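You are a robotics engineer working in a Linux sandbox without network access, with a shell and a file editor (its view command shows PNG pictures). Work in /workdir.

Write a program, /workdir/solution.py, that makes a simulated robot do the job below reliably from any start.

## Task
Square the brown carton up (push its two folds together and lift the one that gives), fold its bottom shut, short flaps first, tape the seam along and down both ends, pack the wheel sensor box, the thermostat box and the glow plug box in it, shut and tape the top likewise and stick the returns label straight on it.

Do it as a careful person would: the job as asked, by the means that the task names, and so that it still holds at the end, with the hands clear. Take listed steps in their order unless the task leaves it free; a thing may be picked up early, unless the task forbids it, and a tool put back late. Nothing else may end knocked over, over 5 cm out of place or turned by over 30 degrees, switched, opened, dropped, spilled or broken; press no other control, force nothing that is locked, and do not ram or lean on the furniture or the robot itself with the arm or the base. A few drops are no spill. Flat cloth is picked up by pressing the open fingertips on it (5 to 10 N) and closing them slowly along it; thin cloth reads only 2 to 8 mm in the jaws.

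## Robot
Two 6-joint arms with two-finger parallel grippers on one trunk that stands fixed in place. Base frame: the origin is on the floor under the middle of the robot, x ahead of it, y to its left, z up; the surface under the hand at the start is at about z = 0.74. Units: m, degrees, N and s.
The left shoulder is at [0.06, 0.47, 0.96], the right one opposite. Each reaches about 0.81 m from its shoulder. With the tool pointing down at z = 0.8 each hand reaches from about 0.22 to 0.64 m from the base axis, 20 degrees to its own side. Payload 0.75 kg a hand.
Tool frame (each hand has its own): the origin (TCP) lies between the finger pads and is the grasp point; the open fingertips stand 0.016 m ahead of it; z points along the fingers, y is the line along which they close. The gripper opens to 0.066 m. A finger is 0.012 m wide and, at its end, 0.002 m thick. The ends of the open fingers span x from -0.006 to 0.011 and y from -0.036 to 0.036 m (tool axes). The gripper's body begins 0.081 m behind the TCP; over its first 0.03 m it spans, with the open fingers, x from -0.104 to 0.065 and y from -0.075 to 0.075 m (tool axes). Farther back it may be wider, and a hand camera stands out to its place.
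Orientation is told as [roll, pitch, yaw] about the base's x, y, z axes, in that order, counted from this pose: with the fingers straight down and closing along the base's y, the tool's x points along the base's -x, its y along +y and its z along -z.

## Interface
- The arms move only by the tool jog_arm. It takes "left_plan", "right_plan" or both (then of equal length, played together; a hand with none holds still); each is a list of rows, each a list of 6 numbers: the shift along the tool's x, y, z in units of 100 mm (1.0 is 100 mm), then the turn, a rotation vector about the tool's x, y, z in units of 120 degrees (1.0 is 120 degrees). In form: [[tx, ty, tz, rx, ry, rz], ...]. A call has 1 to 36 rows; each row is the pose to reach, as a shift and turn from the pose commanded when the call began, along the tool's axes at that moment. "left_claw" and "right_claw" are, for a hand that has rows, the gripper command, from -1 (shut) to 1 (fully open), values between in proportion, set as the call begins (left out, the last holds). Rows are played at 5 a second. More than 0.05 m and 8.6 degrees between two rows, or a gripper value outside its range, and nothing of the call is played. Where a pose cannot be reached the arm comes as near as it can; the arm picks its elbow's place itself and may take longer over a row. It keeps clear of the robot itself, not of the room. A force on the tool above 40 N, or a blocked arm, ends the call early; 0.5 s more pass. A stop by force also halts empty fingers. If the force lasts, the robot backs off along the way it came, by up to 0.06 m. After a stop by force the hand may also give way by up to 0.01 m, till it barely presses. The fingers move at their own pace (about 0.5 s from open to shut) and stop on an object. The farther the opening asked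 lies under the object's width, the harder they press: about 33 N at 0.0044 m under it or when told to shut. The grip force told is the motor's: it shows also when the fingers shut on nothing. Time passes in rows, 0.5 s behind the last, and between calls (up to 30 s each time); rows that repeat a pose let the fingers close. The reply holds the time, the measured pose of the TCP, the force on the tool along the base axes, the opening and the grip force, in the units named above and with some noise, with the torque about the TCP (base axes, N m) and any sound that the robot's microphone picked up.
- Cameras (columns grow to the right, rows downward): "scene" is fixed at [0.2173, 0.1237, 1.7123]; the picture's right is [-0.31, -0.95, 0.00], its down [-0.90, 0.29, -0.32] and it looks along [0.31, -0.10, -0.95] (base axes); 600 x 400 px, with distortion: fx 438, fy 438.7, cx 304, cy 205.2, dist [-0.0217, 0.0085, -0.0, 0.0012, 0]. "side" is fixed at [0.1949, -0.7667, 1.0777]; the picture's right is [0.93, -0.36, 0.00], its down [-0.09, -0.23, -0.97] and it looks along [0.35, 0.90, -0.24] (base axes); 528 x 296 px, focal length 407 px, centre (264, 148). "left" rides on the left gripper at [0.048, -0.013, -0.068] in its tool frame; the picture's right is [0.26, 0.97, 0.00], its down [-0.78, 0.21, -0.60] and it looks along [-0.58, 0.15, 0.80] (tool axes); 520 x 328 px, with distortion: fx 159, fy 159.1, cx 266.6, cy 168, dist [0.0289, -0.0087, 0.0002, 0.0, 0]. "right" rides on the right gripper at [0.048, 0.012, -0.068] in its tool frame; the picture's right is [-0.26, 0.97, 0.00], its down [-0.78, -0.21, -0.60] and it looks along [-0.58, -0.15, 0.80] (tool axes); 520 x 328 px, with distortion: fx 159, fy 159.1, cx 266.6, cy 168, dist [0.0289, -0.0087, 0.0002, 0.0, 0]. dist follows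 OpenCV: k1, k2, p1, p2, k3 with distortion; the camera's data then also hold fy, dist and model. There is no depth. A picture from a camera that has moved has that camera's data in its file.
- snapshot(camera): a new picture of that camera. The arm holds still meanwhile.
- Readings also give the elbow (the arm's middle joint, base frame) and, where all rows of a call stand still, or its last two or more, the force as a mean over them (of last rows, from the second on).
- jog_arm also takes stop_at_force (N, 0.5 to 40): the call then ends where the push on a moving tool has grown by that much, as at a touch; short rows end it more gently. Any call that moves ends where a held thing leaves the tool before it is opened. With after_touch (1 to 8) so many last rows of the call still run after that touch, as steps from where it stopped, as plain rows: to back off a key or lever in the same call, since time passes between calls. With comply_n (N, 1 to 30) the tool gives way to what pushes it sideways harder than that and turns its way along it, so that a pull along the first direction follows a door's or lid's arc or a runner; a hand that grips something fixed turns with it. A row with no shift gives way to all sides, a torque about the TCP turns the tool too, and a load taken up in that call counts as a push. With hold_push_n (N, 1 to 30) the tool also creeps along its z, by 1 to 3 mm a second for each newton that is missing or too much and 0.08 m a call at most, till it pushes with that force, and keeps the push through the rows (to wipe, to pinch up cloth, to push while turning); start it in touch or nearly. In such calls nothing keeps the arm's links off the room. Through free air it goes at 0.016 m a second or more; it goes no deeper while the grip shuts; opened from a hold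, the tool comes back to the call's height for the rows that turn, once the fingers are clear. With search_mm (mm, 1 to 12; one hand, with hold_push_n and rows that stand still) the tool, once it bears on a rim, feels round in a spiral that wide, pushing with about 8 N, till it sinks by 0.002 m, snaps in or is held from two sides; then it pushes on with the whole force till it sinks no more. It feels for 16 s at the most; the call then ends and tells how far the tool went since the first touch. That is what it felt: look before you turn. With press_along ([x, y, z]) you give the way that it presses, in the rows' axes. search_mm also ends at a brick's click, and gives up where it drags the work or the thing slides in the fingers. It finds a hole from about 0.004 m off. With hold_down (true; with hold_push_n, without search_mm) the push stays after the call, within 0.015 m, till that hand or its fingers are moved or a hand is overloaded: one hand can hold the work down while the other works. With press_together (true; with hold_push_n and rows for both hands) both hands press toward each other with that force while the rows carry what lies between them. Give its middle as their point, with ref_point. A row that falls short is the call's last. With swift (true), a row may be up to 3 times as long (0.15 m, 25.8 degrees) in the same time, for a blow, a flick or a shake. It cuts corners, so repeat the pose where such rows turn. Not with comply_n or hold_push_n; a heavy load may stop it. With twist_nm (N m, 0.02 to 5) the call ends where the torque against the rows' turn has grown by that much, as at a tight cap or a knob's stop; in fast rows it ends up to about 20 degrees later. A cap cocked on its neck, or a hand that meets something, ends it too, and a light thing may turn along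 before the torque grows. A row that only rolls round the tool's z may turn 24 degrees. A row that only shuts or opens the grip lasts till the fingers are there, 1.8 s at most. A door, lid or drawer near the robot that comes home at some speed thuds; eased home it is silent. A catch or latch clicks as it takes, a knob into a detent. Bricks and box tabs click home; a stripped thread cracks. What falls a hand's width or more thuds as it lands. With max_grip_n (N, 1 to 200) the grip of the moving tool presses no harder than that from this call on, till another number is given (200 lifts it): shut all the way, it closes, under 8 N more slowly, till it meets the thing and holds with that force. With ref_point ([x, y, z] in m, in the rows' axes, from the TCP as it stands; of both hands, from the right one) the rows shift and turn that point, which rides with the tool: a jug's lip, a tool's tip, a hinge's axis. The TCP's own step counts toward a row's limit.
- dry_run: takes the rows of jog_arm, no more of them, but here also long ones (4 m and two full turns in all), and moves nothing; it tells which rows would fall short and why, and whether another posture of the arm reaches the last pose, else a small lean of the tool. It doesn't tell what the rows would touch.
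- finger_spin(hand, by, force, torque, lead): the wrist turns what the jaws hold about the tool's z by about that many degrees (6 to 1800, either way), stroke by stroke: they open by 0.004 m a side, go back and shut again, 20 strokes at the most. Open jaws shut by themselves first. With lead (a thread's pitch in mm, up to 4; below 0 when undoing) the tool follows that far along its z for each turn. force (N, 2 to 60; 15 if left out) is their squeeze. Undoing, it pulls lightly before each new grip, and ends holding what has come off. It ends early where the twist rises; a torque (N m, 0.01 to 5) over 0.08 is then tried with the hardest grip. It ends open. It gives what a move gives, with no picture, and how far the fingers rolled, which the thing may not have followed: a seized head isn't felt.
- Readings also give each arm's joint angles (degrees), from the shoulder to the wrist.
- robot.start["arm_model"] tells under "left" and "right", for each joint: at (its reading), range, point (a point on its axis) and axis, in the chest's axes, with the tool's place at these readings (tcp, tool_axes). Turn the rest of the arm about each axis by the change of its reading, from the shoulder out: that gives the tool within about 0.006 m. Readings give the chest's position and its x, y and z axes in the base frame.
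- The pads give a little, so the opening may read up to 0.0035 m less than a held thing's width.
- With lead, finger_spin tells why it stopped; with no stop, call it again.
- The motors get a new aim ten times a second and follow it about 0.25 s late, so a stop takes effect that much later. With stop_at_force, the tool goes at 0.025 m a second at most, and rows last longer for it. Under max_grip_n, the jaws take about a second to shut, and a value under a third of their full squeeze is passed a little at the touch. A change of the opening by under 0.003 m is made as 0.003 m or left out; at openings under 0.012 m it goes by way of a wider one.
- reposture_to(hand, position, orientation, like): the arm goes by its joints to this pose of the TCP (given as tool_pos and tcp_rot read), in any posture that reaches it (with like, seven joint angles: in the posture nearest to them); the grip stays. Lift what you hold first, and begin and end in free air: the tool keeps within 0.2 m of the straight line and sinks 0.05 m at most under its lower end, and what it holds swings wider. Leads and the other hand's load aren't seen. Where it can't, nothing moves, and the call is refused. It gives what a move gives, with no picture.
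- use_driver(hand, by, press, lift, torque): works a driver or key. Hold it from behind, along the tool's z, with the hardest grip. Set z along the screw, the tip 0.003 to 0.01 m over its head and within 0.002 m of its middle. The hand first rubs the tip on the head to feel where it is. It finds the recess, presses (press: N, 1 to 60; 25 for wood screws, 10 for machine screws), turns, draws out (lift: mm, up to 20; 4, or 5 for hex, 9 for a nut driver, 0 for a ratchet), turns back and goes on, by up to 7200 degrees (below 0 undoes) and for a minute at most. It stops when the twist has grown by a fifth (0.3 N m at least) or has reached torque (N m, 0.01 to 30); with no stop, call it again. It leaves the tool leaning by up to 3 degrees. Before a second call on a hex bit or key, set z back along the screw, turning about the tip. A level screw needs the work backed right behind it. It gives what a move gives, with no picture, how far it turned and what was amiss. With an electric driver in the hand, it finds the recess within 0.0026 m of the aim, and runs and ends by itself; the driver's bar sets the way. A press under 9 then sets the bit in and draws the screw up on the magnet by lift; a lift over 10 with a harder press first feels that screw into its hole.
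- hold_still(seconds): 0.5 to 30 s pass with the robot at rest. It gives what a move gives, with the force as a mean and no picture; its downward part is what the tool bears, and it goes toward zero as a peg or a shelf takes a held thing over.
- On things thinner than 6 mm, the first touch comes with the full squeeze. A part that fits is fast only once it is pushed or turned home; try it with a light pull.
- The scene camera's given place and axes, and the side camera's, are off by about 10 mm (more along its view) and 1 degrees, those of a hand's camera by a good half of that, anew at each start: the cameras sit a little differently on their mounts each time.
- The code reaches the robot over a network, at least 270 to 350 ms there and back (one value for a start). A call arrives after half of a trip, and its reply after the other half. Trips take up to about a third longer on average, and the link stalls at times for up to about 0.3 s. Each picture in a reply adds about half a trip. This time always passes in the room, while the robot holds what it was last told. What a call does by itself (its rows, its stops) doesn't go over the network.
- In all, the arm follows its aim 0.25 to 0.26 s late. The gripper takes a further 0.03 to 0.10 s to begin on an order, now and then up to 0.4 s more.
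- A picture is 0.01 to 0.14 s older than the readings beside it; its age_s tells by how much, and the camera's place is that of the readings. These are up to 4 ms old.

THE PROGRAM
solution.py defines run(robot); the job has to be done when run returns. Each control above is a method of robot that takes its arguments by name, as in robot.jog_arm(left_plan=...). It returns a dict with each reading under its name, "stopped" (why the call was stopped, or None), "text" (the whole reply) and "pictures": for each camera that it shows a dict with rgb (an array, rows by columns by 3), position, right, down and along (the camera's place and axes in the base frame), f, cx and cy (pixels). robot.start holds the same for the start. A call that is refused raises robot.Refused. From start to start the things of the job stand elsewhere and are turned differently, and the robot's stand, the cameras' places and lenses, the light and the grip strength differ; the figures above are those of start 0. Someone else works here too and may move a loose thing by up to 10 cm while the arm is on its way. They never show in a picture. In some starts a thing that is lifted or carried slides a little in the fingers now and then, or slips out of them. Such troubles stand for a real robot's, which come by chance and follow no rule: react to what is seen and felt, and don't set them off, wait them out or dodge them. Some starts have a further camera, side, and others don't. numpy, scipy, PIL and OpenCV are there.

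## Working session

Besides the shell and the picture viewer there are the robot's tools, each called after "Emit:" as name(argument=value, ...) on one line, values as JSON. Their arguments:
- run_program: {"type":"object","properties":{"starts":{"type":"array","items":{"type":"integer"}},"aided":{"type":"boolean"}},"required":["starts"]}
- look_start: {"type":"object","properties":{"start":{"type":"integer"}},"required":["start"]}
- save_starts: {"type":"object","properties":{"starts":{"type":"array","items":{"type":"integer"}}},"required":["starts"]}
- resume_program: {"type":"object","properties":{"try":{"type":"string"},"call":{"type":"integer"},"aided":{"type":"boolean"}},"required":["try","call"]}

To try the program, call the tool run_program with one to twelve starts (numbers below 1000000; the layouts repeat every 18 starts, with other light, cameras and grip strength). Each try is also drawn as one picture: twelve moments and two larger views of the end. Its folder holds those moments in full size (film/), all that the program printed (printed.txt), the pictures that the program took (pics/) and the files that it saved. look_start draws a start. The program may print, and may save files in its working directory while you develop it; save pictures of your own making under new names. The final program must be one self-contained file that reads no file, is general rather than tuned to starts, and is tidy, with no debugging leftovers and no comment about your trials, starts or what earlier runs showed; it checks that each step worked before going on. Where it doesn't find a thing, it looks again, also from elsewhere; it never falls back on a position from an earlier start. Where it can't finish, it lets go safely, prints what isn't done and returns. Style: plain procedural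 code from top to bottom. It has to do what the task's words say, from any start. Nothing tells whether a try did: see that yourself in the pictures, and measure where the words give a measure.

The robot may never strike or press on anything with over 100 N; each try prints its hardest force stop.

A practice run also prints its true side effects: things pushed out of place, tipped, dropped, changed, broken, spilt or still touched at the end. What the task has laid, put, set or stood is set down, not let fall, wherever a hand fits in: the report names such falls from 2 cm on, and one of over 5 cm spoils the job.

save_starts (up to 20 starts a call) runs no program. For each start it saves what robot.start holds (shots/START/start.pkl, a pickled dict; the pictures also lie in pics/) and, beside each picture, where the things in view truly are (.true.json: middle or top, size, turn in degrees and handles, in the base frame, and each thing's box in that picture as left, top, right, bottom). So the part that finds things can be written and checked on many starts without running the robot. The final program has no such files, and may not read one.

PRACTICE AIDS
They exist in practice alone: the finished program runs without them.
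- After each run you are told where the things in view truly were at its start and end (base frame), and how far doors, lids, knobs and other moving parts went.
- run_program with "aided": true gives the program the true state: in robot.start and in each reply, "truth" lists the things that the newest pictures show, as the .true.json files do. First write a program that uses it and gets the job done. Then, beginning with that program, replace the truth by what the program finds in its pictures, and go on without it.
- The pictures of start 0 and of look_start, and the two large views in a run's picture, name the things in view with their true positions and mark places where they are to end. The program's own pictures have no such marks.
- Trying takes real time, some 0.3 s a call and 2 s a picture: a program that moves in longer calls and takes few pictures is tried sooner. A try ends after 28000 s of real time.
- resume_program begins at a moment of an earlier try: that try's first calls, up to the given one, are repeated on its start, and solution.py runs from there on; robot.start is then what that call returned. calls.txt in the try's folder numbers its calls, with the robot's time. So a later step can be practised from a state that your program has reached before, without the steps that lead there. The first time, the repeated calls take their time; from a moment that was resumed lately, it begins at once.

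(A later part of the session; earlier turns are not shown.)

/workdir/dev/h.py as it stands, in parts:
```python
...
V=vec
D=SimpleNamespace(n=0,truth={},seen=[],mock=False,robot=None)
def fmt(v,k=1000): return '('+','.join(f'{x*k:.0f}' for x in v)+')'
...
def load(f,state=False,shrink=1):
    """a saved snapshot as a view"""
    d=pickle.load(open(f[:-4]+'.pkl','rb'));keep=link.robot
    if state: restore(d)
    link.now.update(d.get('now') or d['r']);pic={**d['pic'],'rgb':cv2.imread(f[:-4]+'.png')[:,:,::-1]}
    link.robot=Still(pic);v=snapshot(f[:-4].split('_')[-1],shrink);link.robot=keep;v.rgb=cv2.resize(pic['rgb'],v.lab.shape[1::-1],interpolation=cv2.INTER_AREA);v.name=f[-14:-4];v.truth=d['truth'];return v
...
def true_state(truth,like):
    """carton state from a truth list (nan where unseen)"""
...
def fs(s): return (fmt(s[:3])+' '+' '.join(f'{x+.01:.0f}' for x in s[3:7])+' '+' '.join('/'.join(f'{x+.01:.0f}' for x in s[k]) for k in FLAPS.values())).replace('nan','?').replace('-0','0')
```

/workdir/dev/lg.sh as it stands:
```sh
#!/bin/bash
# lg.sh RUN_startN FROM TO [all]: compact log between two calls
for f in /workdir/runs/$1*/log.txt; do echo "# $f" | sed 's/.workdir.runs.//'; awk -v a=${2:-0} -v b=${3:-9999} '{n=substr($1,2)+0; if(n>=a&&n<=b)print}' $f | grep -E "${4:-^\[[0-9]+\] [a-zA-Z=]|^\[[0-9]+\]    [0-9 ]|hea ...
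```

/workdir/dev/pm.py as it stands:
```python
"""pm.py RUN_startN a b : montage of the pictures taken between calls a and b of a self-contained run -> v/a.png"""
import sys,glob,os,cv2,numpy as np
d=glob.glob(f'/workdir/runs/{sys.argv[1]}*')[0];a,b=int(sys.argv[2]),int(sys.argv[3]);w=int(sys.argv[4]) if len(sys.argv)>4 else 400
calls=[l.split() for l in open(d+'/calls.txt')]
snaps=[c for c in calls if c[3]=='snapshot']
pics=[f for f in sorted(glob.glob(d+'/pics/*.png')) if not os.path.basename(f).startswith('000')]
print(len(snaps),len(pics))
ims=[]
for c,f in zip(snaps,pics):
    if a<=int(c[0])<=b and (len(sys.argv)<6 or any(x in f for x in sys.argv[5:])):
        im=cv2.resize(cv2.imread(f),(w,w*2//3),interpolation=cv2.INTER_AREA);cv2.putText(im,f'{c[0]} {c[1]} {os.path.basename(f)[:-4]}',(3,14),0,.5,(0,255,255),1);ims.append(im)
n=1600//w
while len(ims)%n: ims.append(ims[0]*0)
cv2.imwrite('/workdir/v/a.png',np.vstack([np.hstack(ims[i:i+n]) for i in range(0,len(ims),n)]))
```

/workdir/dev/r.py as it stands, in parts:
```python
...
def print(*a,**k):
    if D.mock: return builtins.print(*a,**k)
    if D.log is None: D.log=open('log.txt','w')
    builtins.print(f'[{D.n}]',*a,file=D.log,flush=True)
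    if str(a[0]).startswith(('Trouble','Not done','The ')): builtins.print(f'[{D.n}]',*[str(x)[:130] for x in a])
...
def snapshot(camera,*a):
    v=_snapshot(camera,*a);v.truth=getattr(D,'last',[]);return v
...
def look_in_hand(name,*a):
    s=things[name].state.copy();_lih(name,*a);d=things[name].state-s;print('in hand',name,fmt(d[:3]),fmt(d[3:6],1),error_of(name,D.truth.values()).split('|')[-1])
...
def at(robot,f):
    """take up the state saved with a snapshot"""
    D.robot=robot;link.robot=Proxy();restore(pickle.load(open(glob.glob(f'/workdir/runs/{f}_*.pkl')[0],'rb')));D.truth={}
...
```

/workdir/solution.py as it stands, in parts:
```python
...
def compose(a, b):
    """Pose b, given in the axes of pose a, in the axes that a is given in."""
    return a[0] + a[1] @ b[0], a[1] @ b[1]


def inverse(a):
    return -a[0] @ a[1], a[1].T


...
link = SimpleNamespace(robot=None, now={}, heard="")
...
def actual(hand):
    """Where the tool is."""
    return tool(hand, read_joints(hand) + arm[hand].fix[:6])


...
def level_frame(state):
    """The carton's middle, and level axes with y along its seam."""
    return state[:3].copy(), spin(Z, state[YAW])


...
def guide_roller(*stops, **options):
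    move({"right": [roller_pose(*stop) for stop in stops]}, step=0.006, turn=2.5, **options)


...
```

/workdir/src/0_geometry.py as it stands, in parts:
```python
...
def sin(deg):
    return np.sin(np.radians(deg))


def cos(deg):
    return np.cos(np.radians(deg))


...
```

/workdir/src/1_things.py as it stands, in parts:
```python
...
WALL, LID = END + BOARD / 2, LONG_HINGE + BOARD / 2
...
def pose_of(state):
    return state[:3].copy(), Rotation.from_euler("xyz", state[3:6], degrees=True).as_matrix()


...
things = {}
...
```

View /workdir/v/a.png

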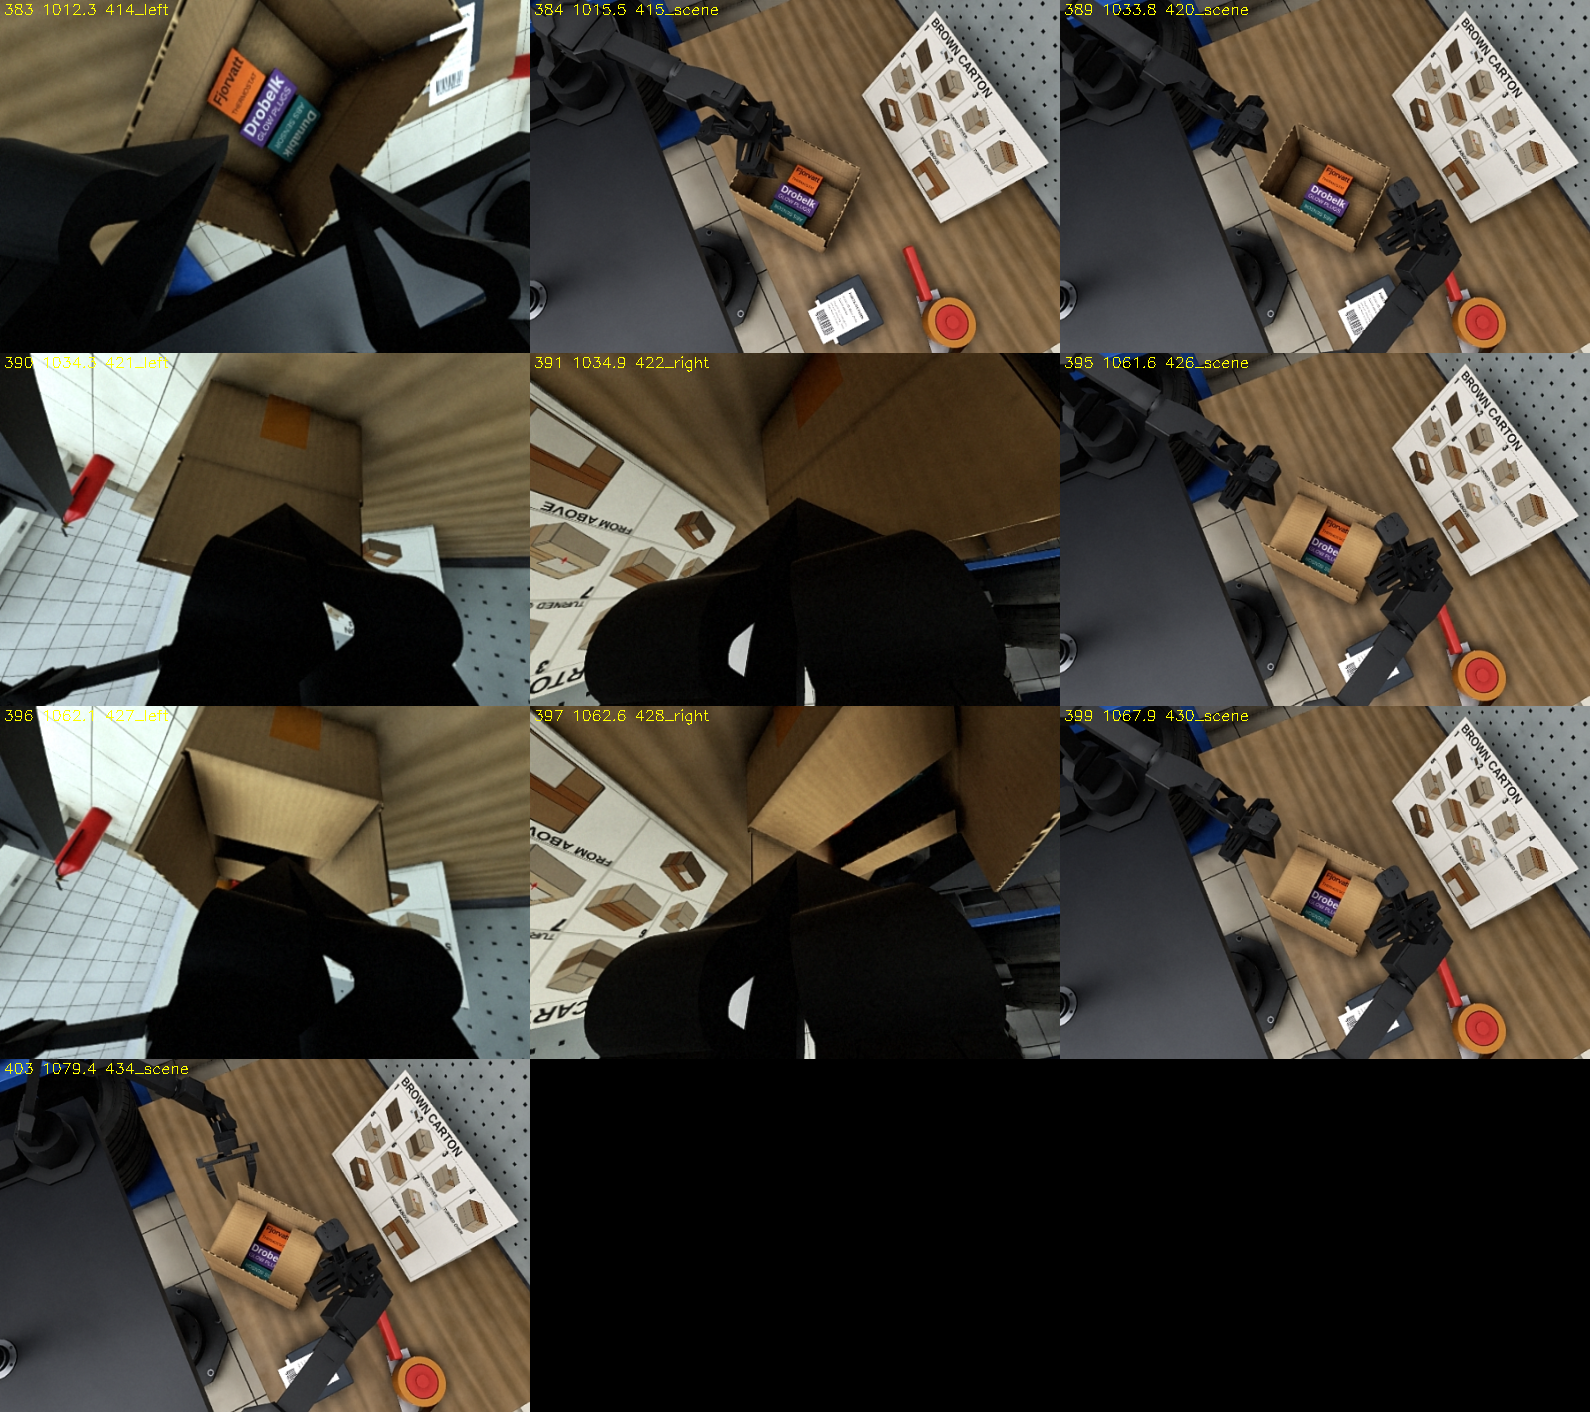

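```bash
cd /workdir && cat src/5_carton.py; grep -n "def approach" -A32 src/4_find.py
```

```text
# ---------------------------------------------------------------- squaring and turning the carton

# Where the carton stands (x, y, yaw) while it is folded, taped, packed and labelled.
WORK = (0.433, -0.051, 38.5)


def level_frame(state):
    """The carton's middle, and level axes with y along its seam."""
    return state[:3].copy(), spin(Z, state[YAW])


def upper_flaps():
    return FLAPS[round(cos(things["carton"].state[PITCH]))]


def sheared(state, angle):
    """The state of the lying carton once its short walls have swung to an angle."""
    other = state.copy()
    other[:3] += spin(Z, state[YAW])[:, 1] * WIDE / 2 * (cos(state[SHEAR]) - cos(angle))
    other[SHEAR] = angle
    return on_bench("carton", other)


def pin_pose(state, inward, height, dip=43):
    """The left fingertips, flat, at the edge of the lying carton's lowest flap."""
    middle, axes = level_frame(sheared(state, 90))
    spot = vec(-LONG_HINGE - FLAP + inward, -0.035, BENCH + height - middle[2])
    return compose((middle, axes), tip_at(spot, pointing(-27, dip, -90), y=0.002))


def lifting_way(state, first, last, gap=0.0):
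    """The right fingers' way as they push the right fold toward the left one and lift it."""
    middle, axes = level_frame(sheared(state, 90))
    way = []
    for angle in np.linspace(first, last, 1 + int(abs(last - first) / 4)):
        lean = np.interp(angle, (0, 20, 60, 90), (3, 15, 50, 55))
        fold = spin(X, -angle) @ vec(np.interp(angle, (60, 90), (0, 0.035)), -0.167, -0.004)
        press = vec(0, np.interp(angle, (2, 15), (0.003, 0.015)), np.interp(angle, (2, 30), (0.01, 0.003)))
        spot = vec(-0.07, -0.123, -WIDE / 2) + fold + spin(X, -max(angle, 90 - lean)) @ (press - Z * gap)
        way.append(compose((middle, axes), tip_at(spot, pointing(90, 90 - lean), x=-0.006)))
    return way


def squaring_ways(state):
    beside = lifting_way(state, state[SHEAR], state[SHEAR], 0.016)
    return {"left": [pin_pose(state, -0.016, 0.04, 47), pin_pose(state, -0.015, -0.003, 47), pin_pose(state, -0.015, 0.009)],
            "right": [shifted(beside[0], Z * 0.06)] + beside + lifting_way(state, state[SHEAR], 133)[::5]}


def room_to_square(state):
    """How much room there is for the hands and for the flat carton itself."""
    middle, axes = level_frame(state)
    spots = middle + np.array(list(product(np.linspace(-0.137, 0.137, 9), np.linspace(-0.205, 0.205, 13), [0.01]))) @ axes.T
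    return min(*[room(hand, way, 0, ("carton", *BOXES)) for hand, way in squaring_ways(state).items()],
               *[(distance(spots, block).min() - 0.009) / 2 for name in ("gun", "feeder", "leaflet") for block in blocks(name)])


def dragging_way(hand, start, end, axes, turn=0):
    """Fingertips press on a spot and drag it to another. They aim beyond both, as the arm gives, more so at long reach."""
    sink = Z * np.interp(norm((start - shoulder(hand))[:2]), (0.27, 0.55), (0.006, 0.012))
    beyond = end + (end - start) * 0.01 / max(norm(end - start), 0.008)
    spots = [start + Z * 0.05, start - sink, beyond - sink, end - sink / 3, end + Z * 0.05]
    return [tip_at(spot, spin(Z, turn * (k > 1)) @ axes, x=0.006) for k, spot in enumerate(spots)]


def drag(name, hand, jaws, stroke):
    """Drag a thing with one hand. stroke gives the spot to press on, its shift and its turn."""
    def plan():
        spot, shift, turn = stroke()
        leans = product(heading(spot - shoulder(hand)) - turn / 2 + vec(0, 30, -30), (60, 80, 50, 40))
        return {hand: roomiest(hand, [dragging_way(hand, spot, spot + shift, pointing(*lean), turn) for lean in leans], jaws, [name])}

    move(approach(name, plan, jaws), step=0.008, free=True)
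    _, shift, turn = stroke()
    things[name].state += np.r_[shift, 0, 0, turn]


def slide_flat():
    """Drag the flat carton to where there is room to square it."""
    state = things["carton"].state
    goals = [np.r_[x, y, state[2:YAW], yaw, state[SHEAR:]]
             for x, yaw, y in product((0.48, 0.47, 0.49, 0.46, 0.5), (0, -5, 3, -10, 6, 9), np.arange(-0.03, 0.06, 0.02))]
    goal = max(goals, key=lambda goal: min(room_to_square(goal), 0.003))

    def plan():
        spots = {hand: [middle + axes @ vec(-0.02, 0.11 * SIDE[hand], 0.003) for middle, axes in map(level_frame, (state, goal))]
                 for hand in SIDE}
        return {hand: dragging_way(hand, *spots[hand], pointing(-30 * SIDE[hand], 70)) for hand in SIDE}

    for _ in range(4):
        near = (abs(state - goal)[[0, 1, YAW]] < (0.012, 0.025, 4)).all()
        if state[SHEAR] > 10 or near and room_to_square(state) > -0.003:
            return
        move(approach("carton", plan, 0.02, BOXES), step=0.008, free=True)
        state[:] = goal
        look("carton")
    raise Trouble("there is no room to square the carton")


def pin_lower_layer(state):
    """Feel for the bench, then set the left fingertips on the strip of the lowest flap that sticks out."""
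    def height():
        position, axes = actual("left")
        return (position + axes @ vec(0, 0.002, 0.016))[2] - BENCH

    move({"left": pin_pose(state, -0.015, 0.01, 47)}, step=0.01, free=True)
    move({"left": pin_pose(state, -0.015, -0.007, 47)}, step=0.005)
    bench = height()
    move({"left": pin_pose(state, -0.015, bench + 0.009)}, free=True)
    move({"left": pin_pose(state, -0.01, bench + 0.0065)}, free=True)
    inward, sink = 0.015 * (state[SHEAR] > 20), 0.046 * norm((meant("left")[0] - shoulder("left"))[:2])**2 - 0.003
    move({"left": [pin_pose(state, inward + x, bench + z) for x, z in ((0.004, 0.0065), (0.01, 0), (0.007, -sink))]}, step=0.003)


def square_up():
    """Push the right fold in against the pinned lower layer, lift it, and hold it past upright till it stays square."""
    state = things["carton"].state
    seek("carton", [sheared(state, angle) for angle in ((2,) if state[SHEAR] < 10 else (2, 45, 65, 85))])
    slide_flat()
    if state[SHEAR] > 70 and room_to_square(state) < -0.003:
        carry(0.49, 0.05, 90, 0)
    ways = approach("carton", lambda: squaring_ways(state), 0, BOXES)
    start, farthest = state.copy(), 134.5 if state[SHEAR] < 75 else 138
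    pin_lower_layer(start)
    try:
        move({"right": ways["right"][:2]}, step=0.01, free=True)
        state[:] = sheared(start, 90)
        move({"right": lifting_way(start, start[SHEAR], farthest)}, step=0.015)
        call("hold_still", seconds=20)
        move({"right": lifting_way(start, farthest, 70)}, free=True)
    finally:
        back = -level_frame(start)[1][:, 0]
        move({"left": [meant("left", back * x + Z * z) for x, z in ((0.005, 0.014), (0.022, 0.02), (0.035, 0.07))]},
             step=0.008, free=True)
    call("hold_still", seconds=3)
    look("carton", SIDE, [sheared(start, angle) for angle in (2, 70, 90)])
    if not 86 - job.failures < state[SHEAR] < 98:
        raise Trouble("the carton did not stay square")


def carton_way(x, y, pitch, yaw):
    """Poses that lift the carton just off the bench, turn it and set it down at a place."""
    start = things["carton"].state
    way, changing = [pose_of(start)], [0, 1, PITCH, YAW]
    for share in np.linspace(0, 1, 10):
        state = start.copy()
        state[changing] += ((x, y, pitch, yaw) - start[changing]) * np.clip(share * vec(1.2, 1.5, 1, 1.5) - [0.2, 0, 0, 0], 0, 1)
        way.append(shifted(pose_of(on_bench("carton", state)), Z * 0.014))
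    return way + [shifted(way[-1], -Z * 0.015)]


def flap_hold(hand, dip, roll):
    """In the carton's axes, the pose that has the tip of an open short flap between the jaws."""
    state = things["carton"].state
    end = 1 if state[FLAPS[-1][0]] > 45 else -1
    flap = carton_blocks(state)[FLAPS[end][hand == "right"] - SHEAR - 1]
    return flap.middle + Z * end * (FLAP / 2 - 0.013), spin(Y, -state[PITCH]) @ pointing(0, dip, roll)


def carrying_ways(x, y, pitch, yaw):
    """The hands' ways to the open short flaps, with the carton to a place, and away from it."""
    def carrying_way(hand, roll, dip):
        way = [compose(pose, flap_hold(hand, dip, roll)) for pose in carton_way(x, y, pitch, yaw)]
        back = pointing(state[YAW], dip + 20)[:, 2] * -0.055
        away = shifted(way[-1], back) if pitch % 180 else (way[-1][0] + Z * 0.045, pointing(yaw, 68, roll))
        return [shifted(way[0], back), *way, away]

    state = things["carton"].state
    dips = (22, 18, 25, 14) if pitch != state[PITCH] else (35, 45, 55) if pitch % 180 else (68, 80, 55)
    return {hand: roomiest(hand, [carrying_way(hand, *lean) for lean in product((0, 180), dips)], 0.04) for hand in SIDE}


def carry(x, y, pitch, yaw):
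    """Take the carton by its open short flaps and set it down at a place."""
    state = things["carton"].state
    ways = approach("carton", partial(carrying_ways, x, y, pitch, yaw), 0.04)
    move({hand: way[:2] for hand, way in ways.items()}, step=0.01)
    try:
        grip(SIDE, 15, 0.0005, 0.008)
        move({hand: way[2:-2] for hand, way in ways.items()}, step=0.014)
        move({hand: way[-2] for hand, way in ways.items()}, step=0.005)
        state[:] = on_bench("carton", [x, y, 0, 0, pitch, yaw, *state[SHEAR:]])
    finally:
        set_jaws(SIDE, 0.03)
    move({hand: way[-1] for hand, way in ways.items()}, step=0.01, free=True)
    look("carton", SIDE)


def stand_up(pitch):
    """Bring the carton from lying, with open flaps toward the robot, to standing at the working place."""
    state = things["carton"].state
    if state[PITCH] != pitch:
        if min(room(hand, way, 0.04) for hand, way in carrying_ways(0.41, 0, pitch, 0).items()) < 0.003:
            carry(0.49, 0.04, state[PITCH], 0)
        carry(0.41, 0, pitch, 0)
    to_work()


def shove(x, y, yaw):
    """Slide the standing carton to a place, two opposite corners of it between the open jaws."""
    state = things["carton"].state
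    dips = (50, 65, 35) if state[upper_flaps()].min() > 45 else (33,)

    def shoving_way(hand, diagonal, dip):
        out = vec(diagonal, 1, 0) * SIDE[hand]
        at = tip_at(out * vec(FLANK - 0.022, END - 0.022, 0) + Z * 0.03, pointing(heading(-out), dip), -0.006)
        near = [shifted(at, out * 0.02 + Z * 0.04), shifted(at, out * 0.015)]
        start, end = level_frame(state), (vec(x, y, state[2]), spin(Z, yaw))
        return [*[compose(start, pose) for pose in near], *[compose(blend(start, end, k / 4), at) for k in range(5)],
                *[compose(end, pose) for pose in near[::-1]]]

    def plan():
        options = [{hand: roomiest(hand, [shoving_way(hand, diagonal, dip) for dip in dips], 0.066) for hand in SIDE}
                   for diagonal in (1, -1)]
        return max(options, key=lambda ways: min(0, *[room(hand, way, 0.066) for hand, way in ways.items()]))

    move(approach("carton", plan, 0.066), step=0.008, turn=3, free=True)
    state[[0, 1, YAW]] = x, y, yaw
    look("carton", SIDE)


def to_work():
    state = things["carton"].state
    for _ in range(3):
        if norm(state[:2] - WORK[:2]) < 0.02 and abs(state[YAW] - WORK[2]) < 4.5:
            return
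        if state[upper_flaps()].max() < 20:
            carry(*WORK[:2], state[PITCH], WORK[2])
        else:
            shove(*WORK)
    raise Trouble("the carton does not get to the working place")


def lay_down():
    """Take the carton, its bottom up, between the fingertips of both hands and lay it with its open top toward the robot."""
    state = things["carton"].state

    def squeeze(hand, depth):
        axes = pointing(-90 * SIDE[hand], 8 * (hand == "right"))
        spot = tip_at(vec(-0.042, SIDE[hand] * (WALL - depth), 0.012), axes)
        return compose((np.zeros(3), spin(Y, -180)), spot)

    def plan():
        way = carton_way(0.48, 0.03, 270, 0)
        return {hand: [compose(way[0], squeeze(hand, -0.025))] + [compose(pose, squeeze(hand, 0.0055)) for pose in way]
                + [compose(way[-1], squeeze(hand, -0.025))] for hand in SIDE}

    shove(0.43, 0, 15)
    ways = approach("carton", plan, 0.045)
    move({hand: way[:2] for hand, way in ways.items()}, step=0.005)
    move({hand: way[2:-2] for hand, way in ways.items()}, step=0.012)
    move({hand: way[-2:] for hand, way in ways.items()}, step=0.006, free=True)
    state[:] = on_bench("carton", [0.48, 0.03, 0, 0, 270, 0, *state[SHEAR:]])
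    look("carton")
117:def approach(name, plan, jaws, touching=()):
118-    """Bring hands to the ways that a plan gives for a thing, and follow the thing if it moved meanwhile."""
119-    for _ in range(4):
120-        before, was = plan(), place(name)
121-        for hand, way in before.items():
122-            begin_way(hand, way, jaws, (name, *touching))
123-        look(name, before)
124-        ways = plan()
125-        if all(alike(ways[hand][0], way[0]) for hand, way in before.items()):
126-            return ways
127-        if alike(was, place(name), 0.25):
128-            return before
129-    raise Trouble(f"the {name} does not stay in its place")
130-
131-
132-def survey():
133-    """Find all things, and find the errors of the cameras and joints from many views of them."""
134-    things.clear()
135-    for hand in SIDE:
136-        rest(hand)
137-    views = [snapshot("scene")]
138-    for name, (guess, reach) in AREAS.items():
139-        things[name] = thing(SHAPES[name], *guess)
140-        if not locate(views, name, [guess], reach):
141-            hunt(name, [guess], reach)
142-    for hand in SIDE:
143-        views += [view for viewpoint in VIEWPOINTS for view in view_from(hand, viewpoint)]
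144-        rest(hand)
145-    errors = [(arm[hand].fix, [0.4, 0.4, 0.4, 3, 3, 3, 6, 6, 6, 0.5, 0.5, 0.5]) for hand in SIDE]
146-    places = [(found.state, [0.03, 0.03, 0, 0, 0, 3]) for found in things.values()]
147-    fit(views, list(things), errors + places + [(scene_fix, [12, 12, 20, 1, 1, 1])], (30, 30, 20, 20, 12, 8, 4, 3, 2, 2))
148-    if min(agreement(views, name) for name in things) < SURE:
149-        raise Trouble("the cameras do not agree on where the things are")
```

```bash
cd /workdir && sed -n 135,215p runs/119_start311/calls.txt | awk '{printf "%s %s %s; ",$1,$2,substr($4,1,4)}'; python3 dev/pm.py 119_start311 160 215 400
```

```text
135 381.5 snap; 136 382.0 snap; 137 382.5 snap; 138 389.9 jog_; 139 391.1 jog_; 140 394.3 jog_; 141 394.6 snap; 142 395.2 snap; 143 395.6 snap; 144 399.2 jog_; 145 405.1 jog_; 146 405.4 snap; 147 405.9 snap; 148 410.1 jog_; 149 413.1 jog_; 150 416.8 jog_; 151 418.2 repo; 152 419.8 jog_; 153 422.0 jog_; 154 426.7 jog_; 155 427.0 snap; 156 427.5 snap; 157 429.4 snap; 158 429.9 snap; 159 430.4 snap; 160 435.2 jog_; 161 438.7 jog_; 162 441.9 jog_; 163 442.2 snap; 164 442.7 snap; 165 443.2 snap; 166 451.2 jog_; 167 452.5 jog_; 168 456.3 jog_; 169 458.5 jog_; 170 464.8 jog_; 171 467.3 jog_; 172 467.6 snap; 173 468.1 snap; 174 474.7 jog_; 175 476.0 jog_; 176 480.2 jog_; 177 482.3 jog_; 178 486.3 jog_; 179 488.8 jog_; 180 493.4 jog_; 181 495.9 jog_; 182 497.5 jog_; 183 499.1 jog_; 184 507.2 jog_; 185 513.9 jog_; 186 515.4 jog_; 187 520.3 jog_; 188 522.5 jog_; 189 524.3 jog_; 190 525.7 repo; 191 528.1 jog_; 192 529.8 jog_; 193 531.4 jog_; 194 531.8 snap; 195 532.3 snap; 196 535.8 jog_; 197 539.5 jog_; 198 541.2 jog_; 199 544.0 jog_; 200 544.3 snap; 201 544.8 snap; 202 545.3 snap; 203 549.8 hold; 204 553.9 jog_; 205 559.1 jog_; 206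 559.5 snap; 207 561.5 snap; 208 566.1 snap; 209 570.3 jog_; 210 576.0 jog_; 211 576.4 snap; 212 576.9 snap; 213 577.4 snap; 214 582.9 jog_; 215 586.6 jog_; 217 217
```

View /workdir/v/a.png

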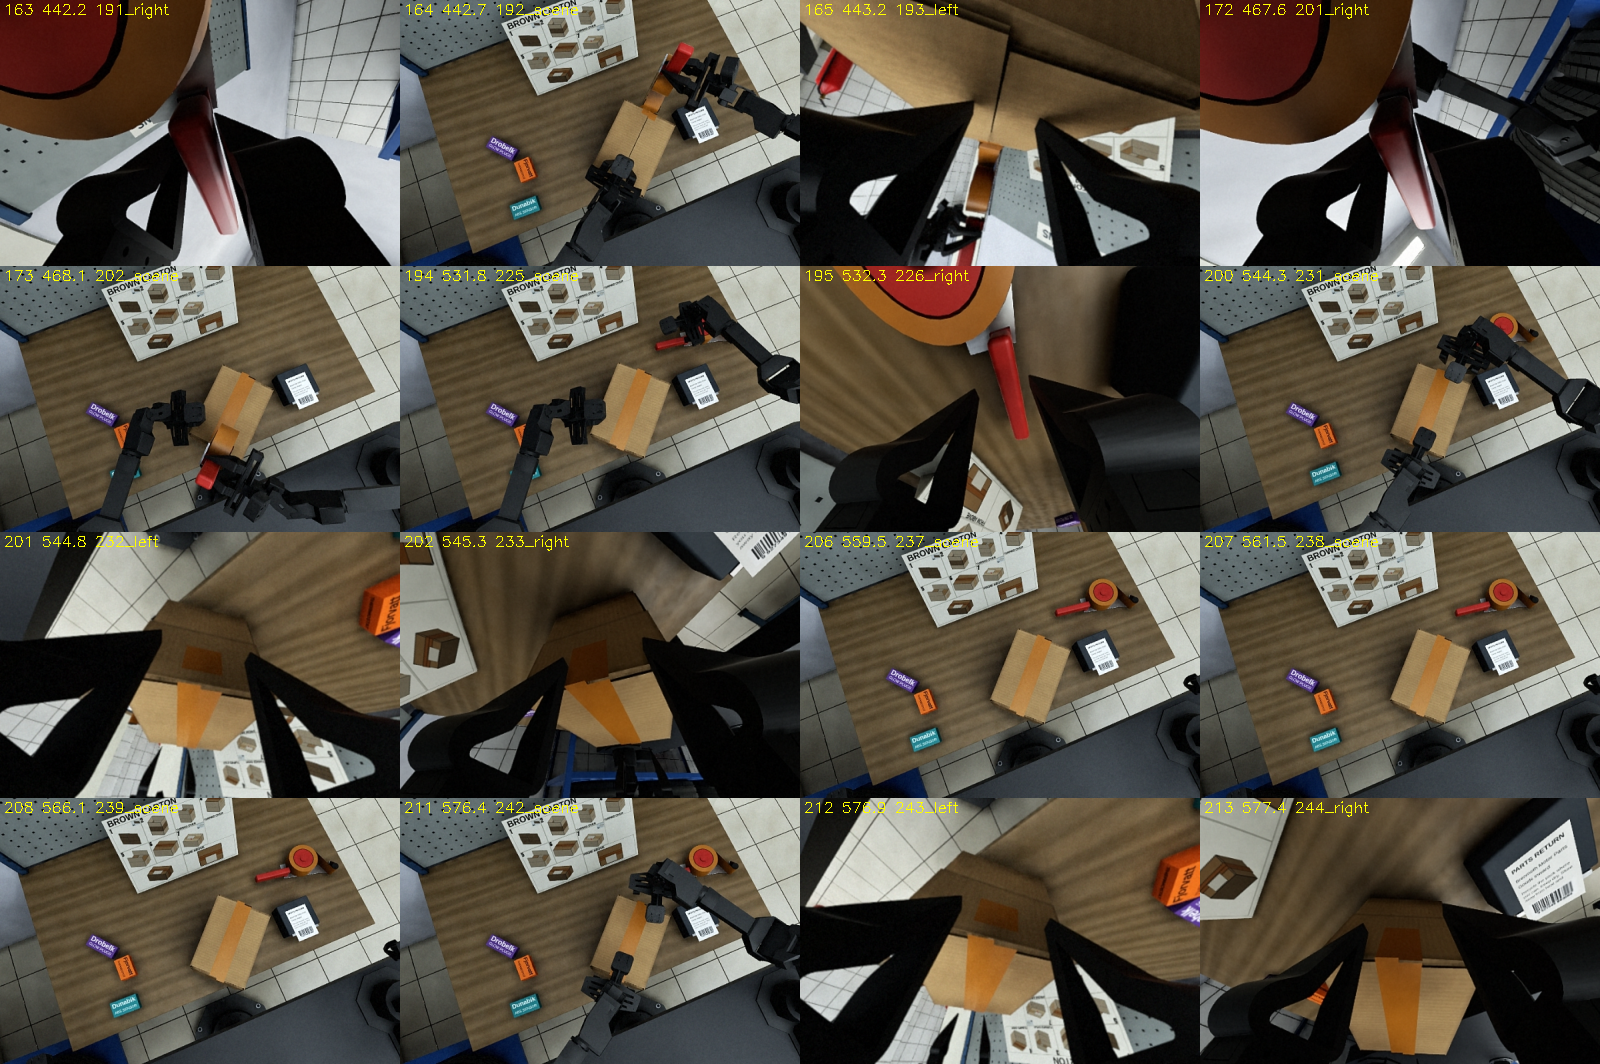

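```bash
cd /workdir && cat dev/cl.py; cat > dev/et.py <<'E'
"""et.py RUNS : readings at the presses on both end walls"""
import sys,glob,pickle,numpy as np
def calls(d):
    f=open(d+'/calls.pkl','rb')
    try:
        while 1: yield pickle.load(f)
    except EOFError: pass
ax=np.array([np.cos(np.radians(38.5)),np.sin(np.radians(38.5)),0]);ay=np.array([-ax[1],ax[0],0])
for run in sys.argv[1:]:
  for d in sorted(glob.glob(f'/workdir/runs/{run}*')):
    out=''
    for n,name,st,k,r in calls(d):
        if 'start_tape' in st or 'end_tape' in st:
            h=''.join(l for l in r['text'].splitlines() if l.startswith('heard'))
            tag=('R' if 'rip' in h else '')+('S' if 'snap' in h else '')+('!' if r['stopped'] else '')
            if not out: out=f"{d[-3:]} [{n}] g={r['right_finger_force']:.0f}"
            if 'end_tape' in st and '||' not in out: out+=' ||'
            out+=f" {np.dot(r['right_moment'],ax):+.2f}/{r['right_opening']*1000:.1f}{tag}"
        elif 'put_gun_back' in st and out: print(out);out=''
E
python3 dev/et.py 118 113
```

```text
"""cl.py RUN from to: joint readings and tool positions per call"""
import sys,pickle,glob,numpy as np
f=open(glob.glob(f'/workdir/runs/{sys.argv[1]}*/calls.pkl')[0],'rb')
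g=lambda v,k=1:'('+','.join(f'{x*k:.0f}' for x in v)+')'
while f.peek(1):
    n,name,st,k,r=pickle.load(f)
    if int(sys.argv[2])<=n<=int(sys.argv[3]):
        print(n,st[-25:],*[f"{h[0]} q={g(np.delete(r[h+'_joint angles'],2))} p={g(r[h+'_tool_pos'],1000)} F={g(r[h+'_contact_force'])} M={g(r[h+'_moment'],10)} o={r[h+'_opening']*1000:.0f}" for h in('left','right') if len(sys.argv)>4 or h+'_plan' in k or k.get('hand')==h])
285 [184] g=21 +0.02/22.0 -0.74/27.2R || +0.36/21.7 +0.96/27.0R +0.68/27.0 +0.71/27.0 +0.69/27.0S +0.23/24.8 +0.19/23.0
285 [444] g=20 +0.02/22.0 -0.65/27.2R || +0.38/20.8 +1.03/25.5 +0.79/25.7 +0.27/24.0S +0.42/23.8 +1.16/27.0 +1.00/27.0 +0.26/24.3 +0.40/24.0 +1.00/27.2R +0.98/27.2 +0.94/27.2 +1.05/27.5 +1.05/27.5S +0.21/21.5 +0.13/21.3
285 [551] g=21 +0.08/22.0 -0.80/27.0R || +0.30/22.0 +0.83/27.0R +0.78/27.0 +0.81/27.0 +0.88/27.0S +0.24/24.5 +0.20/23.8
286 [164] g=23 +0.03/21.8 -0.95/26.3R || +0.33/21.8 +0.78/25.5R +0.56/25.5 +0.67/25.5 +0.71/25.5S +0.16/25.5 +0.15/24.7
286 [420] g=23 +0.07/21.8 -0.91/26.0R || +0.29/21.8 +0.92/26.0R +0.73/26.0 +0.87/26.0 +0.77/26.0S +0.20/25.2 +0.15/24.2
287 [185] g=32 +0.03/21.8 -0.86/23.8R || +0.34/21.8 +0.86/23.1R +0.70/23.5 +0.76/23.5 +0.83/23.5 +0.85/23.5S +0.20/22.1 +0.22/22.1
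287 [421] g=32 +0.04/21.8 -0.84/24.1R || +0.31/21.8 +0.90/24.1R +0.70/24.1 +0.77/24.1 +0.84/24.1S +0.25/22.4 +0.15/22.4
288 [163] g=31 +0.05/21.8 -0.88/24.0R || +0.35/21.8 +0.91/23.6R +0.66/23.6 +0.82/23.6 +0.91/23.6 +0.97/24.0S +0.23/23.8 +0.13/23.0
288 [420] g=31 +0.02/21.8 -0.93/24.0R || +0.29/21.8 +0.89/23.6R +0.78/23.6 +0.78/23.6 +0.88/23.6 +0.89/23.8S +0.23/23.1 +0.17/22.4
289 [163] g=33 +0.03/21.8 -0.83/23.5R || +0.29/21.8 +0.92/23.5R +0.78/23.5 +0.78/23.5 +0.85/23.5 +0.80/23.5S +0.21/22.7 +0.18/22.3
289 [388] g=33 +0.02/21.8 -0.83/23.7R || +0.32/21.8 +0.92/23.3R +0.67/23.3R +0.77/23.3 +0.88/23.3 +0.83/23.3S +0.18/22.7 +0.15/22.3
290 [187] g=33 -0.01/21.8 -0.91/23.6R || +0.34/21.8 +0.85/23.6 +0.73/23.6 +0.24/23.6 +0.23/23.6 +0.71/23.6R +0.61/23.6R +0.78/23.6 +0.87/23.6 +0.82/23.8S +0.24/22.9 +0.16/22.3
290 [435] g=33 +0.01/21.8 -0.96/23.6R || +0.37/21.8 +0.83/23.6R +0.68/23.6 +0.74/23.6 +0.74/23.6S +0.18/23.0 +0.16/22.3
291 [165] g=30 +0.05/21.8 -0.80/24.6R || +0.34/21.8 +0.85/24.4R +0.68/24.6 +0.61/24.6 +0.72/24.6S +0.26/23.3 +0.16/22.7
291 [410] g=30 +0.02/21.8 -0.86/24.6R || +0.30/21.8 +0.78/24.6R +0.75/24.6 +0.70/24.6 +0.64/24.6S +0.22/22.4 +0.19/22.2
292 [163] g=33 +0.03/21.8 -0.91/23.7R || +0.37/21.8 +0.93/23.7R +0.86/23.7 +0.68/23.7 +0.83/23.7S +0.21/23.3 +0.20/22.9
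292 [398] g=33 +0.03/21.8 -0.99/23.3R || +0.31/21.8 +0.98/23.7R +0.82/24.1RS +0.82/24.1 +0.78/24.1S +0.22/23.7 +0.14/22.9
293 [161] g=27 +0.05/21.8 -0.87/25.2R || +0.35/21.8 +0.86/24.8 +0.78/24.8 +0.27/25.2S +0.27/24.8 +0.77/25.5R +0.65/25.5 +0.73/25.5 +0.81/25.5S +0.25/24.1 +0.22/23.7
293 [258] g=27 +0.04/21.8 -0.81/25.5R || +0.29/21.8 +0.77/24.4R +0.64/24.8 +0.59/24.8 +0.74/24.8S +0.23/24.1 +0.20/23.3
293 [503] g=27 +0.05/21.8 -0.93/24.8R || +0.33/21.8 +0.97/24.4R +0.79/24.8R +0.81/24.8 +0.82/24.8S +0.17/24.1 +0.19/22.9
294 [162] g=21 +0.01/22.0 -0.84/26.9R || +0.34/21.7 +0.78/26.2R +0.67/26.2 +0.70/26.2 +0.68/26.2S +0.26/24.1 +0.17/24.1
294 [389] g=21 +0.04/22.0 -0.93/26.9R || +0.31/21.7 +0.67/26.9R +0.57/26.9RS +0.72/26.9 +0.67/26.9S +0.19/25.2 +0.15/24.5
295 [163] g=34 +0.03/21.9 -0.98/23.6R || +0.36/21.9 +0.83/22.6R +0.74/22.6 +0.84/22.8 +0.96/23.0 +0.90/23.0S +0.21/23.0 +0.18/22.8
295 [388] g=33 +0.03/21.9 -1.00/23.6R || +0.34/21.7 +0.90/23.4R +0.87/23.4 +0.88/23.4 +0.82/23.4S +0.22/23.4 +0.13/23.4
296 [163] g=33 +0.04/21.8 -0.91/23.6R || +0.33/21.6 +0.90/23.2R +0.78/23.2 +0.84/23.2 +0.80/23.2S +0.26/23.0 +0.20/22.4
296 [386] g=33 +0.04/21.8 -0.92/23.6R || +0.26/21.8 +0.94/23.2R +0.80/23.4 +0.98/23.4 +0.83/23.4S +0.23/22.8 +0.23/22.4
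010 [186] g=33 -0.00/21.6 -0.89/23.6R || +0.30/21.6 +0.72/23.2R +0.59/23.2 +0.60/23.2 +0.64/23.2S +0.23/22.4 +0.16/22.0
258 [162] g=33 +0.01/21.8 -0.93/23.5R || +0.31/21.8 +0.82/23.1R +0.61/23.1 +0.61/23.1 +0.75/23.1S +0.21/22.9 +0.18/22.3
258 [402] g=33 +0.08/21.8 -0.93/23.5R || +0.27/21.8 +0.93/23.5R +0.70/23.5RS +0.75/23.5 +0.82/23.5S +0.14/22.9 +0.10/22.3
261 [162] g=26 +0.05/21.8 -0.97/25.3R || +0.34/21.8 +0.71/24.6R +0.46/24.6 +0.57/24.6 +0.62/24.6S +0.22/24.2 +0.19/23.6
263 [185] g=25 +0.03/22.0 -0.92/25.9R || +0.28/21.6 +0.90/25.2R +0.57/25.2 +0.67/25.2 +0.90/25.2 +0.81/25.2S +0.22/24.8 +0.16/24.1
263 [419] g=25 +0.02/22.0 -0.83/25.9R || +0.35/22.0 +1.05/26.6RS +0.83/26.6 +0.75/26.6 +0.77/26.6S +0.13/25.2 +0.18/24.5
268 [163] g=28 +0.07/21.8 -0.93/24.7R || +0.36/21.6 +0.98/23.9 +0.63/23.9 +0.25/23.9 +0.43/23.9 +1.04/24.7 +0.81/24.7 +0.24/24.7 +0.36/24.7 +1.08/25.5 +0.97/25.5 +0.23/25.2 +1.35/26.0 +1.13/26.3 +1.08/26.3 +1.16/26.3 +1.14/26.3 +0.21/22.1 +0.10/22.1
268 [272] g=28 +0.05/21.8 -0.92/25.0R || +0.34/21.6 +0.63/24.7 +0.58/24.7 +0.29/24.7 +0.38/24.7 +0.83/24.7R +0.65/24.7 +0.80/24.7 +0.78/24.7S +0.19/24.2 +0.14/23.4
268 [512] g=28 +0.05/21.8 -0.98/24.7R || +0.24/21.8 +0.91/24.7R +0.73/25.0 +0.72/25.0 +0.85/25.0S +0.18/23.9 +0.16/22.9
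270 [164] g=32 +0.04/21.8 -0.89/23.7R || +0.33/21.8 +0.91/23.7R +0.76/23.7 +0.76/23.7 +0.81/23.7 +0.90/23.8S +0.20/22.6 +0.19/22.2
273 [190] g=33 +0.02/21.8 -0.85/24.0R || +0.34/21.8 +0.90/22.9R +0.73/22.9 +0.84/23.1 +0.92/23.1 +0.97/23.1S +0.23/22.9 +0.20/22.4
273 [414] g=33 +0.04/21.8 -0.85/23.8R || +0.31/21.8 +0.88/23.5R +0.56/23.5 +0.64/23.5 +0.70/23.5S +0.22/22.2 +0.19/22.0
276 [161] g=31 +0.08/21.8 -0.86/24.1R || +0.29/21.8 +0.82/23.1R +0.71/23.1 +0.71/23.1 +0.90/23.1 +0.85/23.1S +0.22/23.1 +0.19/22.4
276 [430] g=31 +0.02/21.8 -0.88/24.4R || +0.32/21.7 +0.83/24.1R +0.76/24.1 +0.77/24.1 +0.68/24.1S +0.16/23.1 +0.14/22.5
277 [164] g=26 +0.02/21.9 -0.84/25.4R || +0.35/21.9 +0.95/24.8R +0.78/24.8 +0.83/24.8 +0.72/24.9 +0.84/25.0S +0.19/24.2 +0.21/23.4
277 [411] g=26 +0.02/21.9 -0.97/25.6R || +0.33/21.9 +0.88/25.5R +0.77/25.5 +0.73/25.5 +0.77/25.5S +0.18/24.5 +0.19/23.8
278 [163] g=28 +0.02/21.8 -0.90/24.7R || +0.34/21.7 +0.78/23.7R +0.62/23.7 +0.72/23.7 +0.79/23.7S +0.22/22.7 +0.14/22.7
278 [385] g=29 +0.04/21.8 -0.98/24.4R || +0.27/21.8 +0.94/24.1R +0.76/24.2 +0.86/24.2 +0.84/24.2S +0.21/23.8 +0.20/23.0
281 [185] g=22 +0.02/21.9 -0.95/27.1R || +0.37/21.7 +0.90/26.6R +0.62/26.6 +0.78/26.6 +0.69/26.7S +0.22/24.8 +0.07/23.7
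281 [411] g=22 +0.03/21.9 -0.92/26.8R || +0.35/21.7 +0.92/26.7R +0.64/26.8RS +0.77/26.8 +0.82/26.8S +0.21/24.6 +0.13/23.7
284 [163] g=30 +0.04/21.8 -0.87/24.5R || +0.32/21.8 +0.83/24.1R +0.64/24.1 +0.72/24.1 +0.64/24.1S +0.20/22.7 +0.16/22.0
284 [401] g=30 +0.04/21.8 -0.89/24.5R || +0.34/21.8 +0.91/24.5R +0.72/24.5 +0.84/24.5 +0.77/24.5S +0.24/22.3 +0.17/22.0
```

```bash
cd /workdir && dev/lg.sh 118_start293 155 186 . | cut -c1-210; ls runs/118_start293 | grep -E "s1[678]" | grep pkl | tr '\n' ' '; ls runs/118_start293/pics | grep -c side; grep -n "def gun_blocks" -A16 src/1_things.py; grep -n "def look_in_hand" -A22 src/4_find.py; cat dev/stub.sh
```

```text
# 118_start293/log.txt
[155] . seal:271>draw_tape:204>travel:361>swing:183 rF=(-8,-3,-5) o=21.8
[157] carton sl 0.82 (418,-61,877) 0 180 41 89 2/-1/1/0 | true (412,-64,875) 0 179 41 88 93/90/90/90 0/?/-2/13
[160] in hand gun (3,0,-2) (0,0,-0) true-est (-7,-5,-2) yaw 6 tilt 89
[161] . seal:271>draw_tape:206>start_tape:171>guide_roller:163 rF=(10,3,-8) o=21.8
[166] in hand gun (6,-0,4) (-0,2,360) true-est (-4,-5,-0) yaw -3 tilt 92
[168] . seal:271>draw_tape:211 lF=(0,0,-5) o=47.7
[169] . seal:271>draw_tape:212 lF=(-9,6,-1) o=0.0
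[170] . seal:271>draw_tape:213 lF=(2,4,17) o=0.0
[172] . seal:271>draw_tape:215>guide_roller:163 rF=(-1,-9,-4) o=21.8
[174] in hand gun (-1,0,-5) (0,-2,0) true-est (-7,-6,2) yaw -2 tilt 88
[175] . seal:271>draw_tape:217>guide_roller:163 rF=(0,-12,-3) o=21.8
[176] . seal:271>draw_tape:218>end_tape:184>guide_roller:163 rF=(1,2,0) o=21.8
[177] . seal:271>draw_tape:218>end_tape:187>guide_roller:163 rF=(-2,6,-0) o=24.8
[178] . seal:271>draw_tape:218>end_tape:188>guide_roller:163 rF=(-1,13,-8) o=24.8
[179] . seal:271>draw_tape:218>end_tape:191>guide_roller:163 rF=(-0,1,-9) o=25.2 heard: snap
[180] . seal:271>draw_tape:218>end_tape:184>guide_roller:163 rF=(0,-11,-2) o=24.8
[182] . seal:271>draw_tape:218>end_tape:188>guide_roller:163 rF=(-3,13,-7) o=25.5
[183] . seal:271>draw_tape:218>end_tape:195>guide_roller:163 rF=(-1,14,-8) o=25.5
[184] . seal:271>draw_tape:218>end_tape:195>guide_roller:163 rF=(-4,14,-7) o=25.5 heard: snap
[185] . seal:271>draw_tape:218>end_tape:196>guide_roller:163 rF=(1,10,-4) o=24.1
[186] . seal:271>draw_tape:218>end_tape:196>guide_roller:163 rF=(5,9,-4) o=23.7
s160_left.pkl s164_right.pkl s165_scene.pkl s166_left.pkl s173_right.pkl s174_scene.pkl 4
37:def gun_blocks(_):
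38-    """Hub, roll, handle and roller. The roller is at the origin and the handle runs along x."""
39-    return [Block(vec(0.1025, 0.06, 0), vec(0.036, 0.036, 0.025), "red", sides=24),
40-            Block(vec(0.1025, 0.06, 0), vec(0.0543, 0.0543, 0.0238), "orange", sides=24),
41-            Block(vec(0.2265, 0.033, 0), vec(0.065, 0.0096, 0.0155), "red"),
42-            Block(vec(0.003, 0.006, 0), vec(0.017, 0.02, 0.029))]
43-
44-
45-def label_blocks(_):
46-    return [Block(vec(0, 0, 0), vec(0.057, 0.038, 0.0002), "white")]
47-
48-
49-def feeder_blocks(_):
50-    return [Block(vec(0, 0, 0), vec(0.058, 0.059, 0.036), "slate")]
51-
52-
53-def leaflet_blocks(_):
158:def look_in_hand(name, cameras=()):
159-    """See how a held thing sits between the fingers, in which it may have slid."""
160-    state, before, found = things[name].state, things[name].state.copy(), []
161-    views = [snapshot(things[name].holder, 2), *map(snapshot, cameras)]
162-    for slide, tilt in product((0, -0.015, 0.015), (0, -10, 10)):
163-        set_pose(state, compose((X * slide, spin(Y, tilt)), pose_of(before)))
164-        fit(views, [name], [(state, [0.01, 0.002 if name in BOXES else 0.0005, 0.015, 0.5, 5, 0.5])], (16, 12, 8, 4, 3))
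165-        found.append((agreement(views, name) - 6 * norm(state[:3] - before[:3]) * (name in BOXES), state.copy()))
166-    score, state[:] = max(found, key=lambda pair: pair[0])
167-    if score < 0.25:
168-        state[:] = before
169-        raise Trouble(f"the {name} is not seen in the hand")
#!/bin/bash
# stub.sh 'body of run'
printf "exec(open('/workdir/dev/r.py').read())\ndef run(robot):\n    global TRIES\n    %s\n" "$1" > /workdir/solution.py
```

```bash
cd /workdir && cat > dev/e_end.py <<'E'
def run(robot):
    at(robot,'118_start293/s173');D.n=172
    look_in_hand("gun", ["scene"])
    def show(tag):
        T=[]
        for c in ('left','side','scene','right'): link.robot.snapshot(camera=c);T+=D.last
        s=true_state(T,things['carton'].state);m,a=level_frame(s);g={t['name']:t for t in T}['red tape gun']
        p,R=compose(inverse(level_frame(things['carton'].state)),compose(actual('right'),pose_of(things['gun'].state)))
        print(tag,'roller',fmt(p-V(0,WALL,LID)),f'pitch {np.degrees(np.arctan2(R[2,0],R[1,0])):.1f}','true centre',fmt((g['centre']-m)@a-V(0,WALL,LID)),{k:v for k,v in g.items() if k not in('name','centre','box')},fs(s)[:30])
    guide_roller((WALL, 0, 80, 60, 0.004));show('a')
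    guide_roller((WALL, -0.012, 90, 30, 0.004))
    pry=.9*np.interp(27,(22,33,43),(17,8,4));high=-.019;low=-.053;pitch=30
    guide_roller((WALL, high, 90, pitch, 0.005), free=True);show('b')
    guide_roller((WALL, high, 90, pitch, -0.005),(WALL, high, 90, pitch, 0, 6, pry));show('c')
    for z in (-.03,-.042,low,-.06):
        guide_roller((WALL, z, 90, pitch, 0, 6, pry));show(z)
E
printf "exec(open('/workdir/dev/r.py').read())\nexec(open('/workdir/dev/e_end.py').read())\n" > solution.py; grep -n "ROLLER\|^WALL\|^LID\|WALL =\|LID =" src/1_things.py
```

```text
8:WALL, LID = END + BOARD / 2, LONG_HINGE + BOARD / 2
9:ROLLER = 0.012
```

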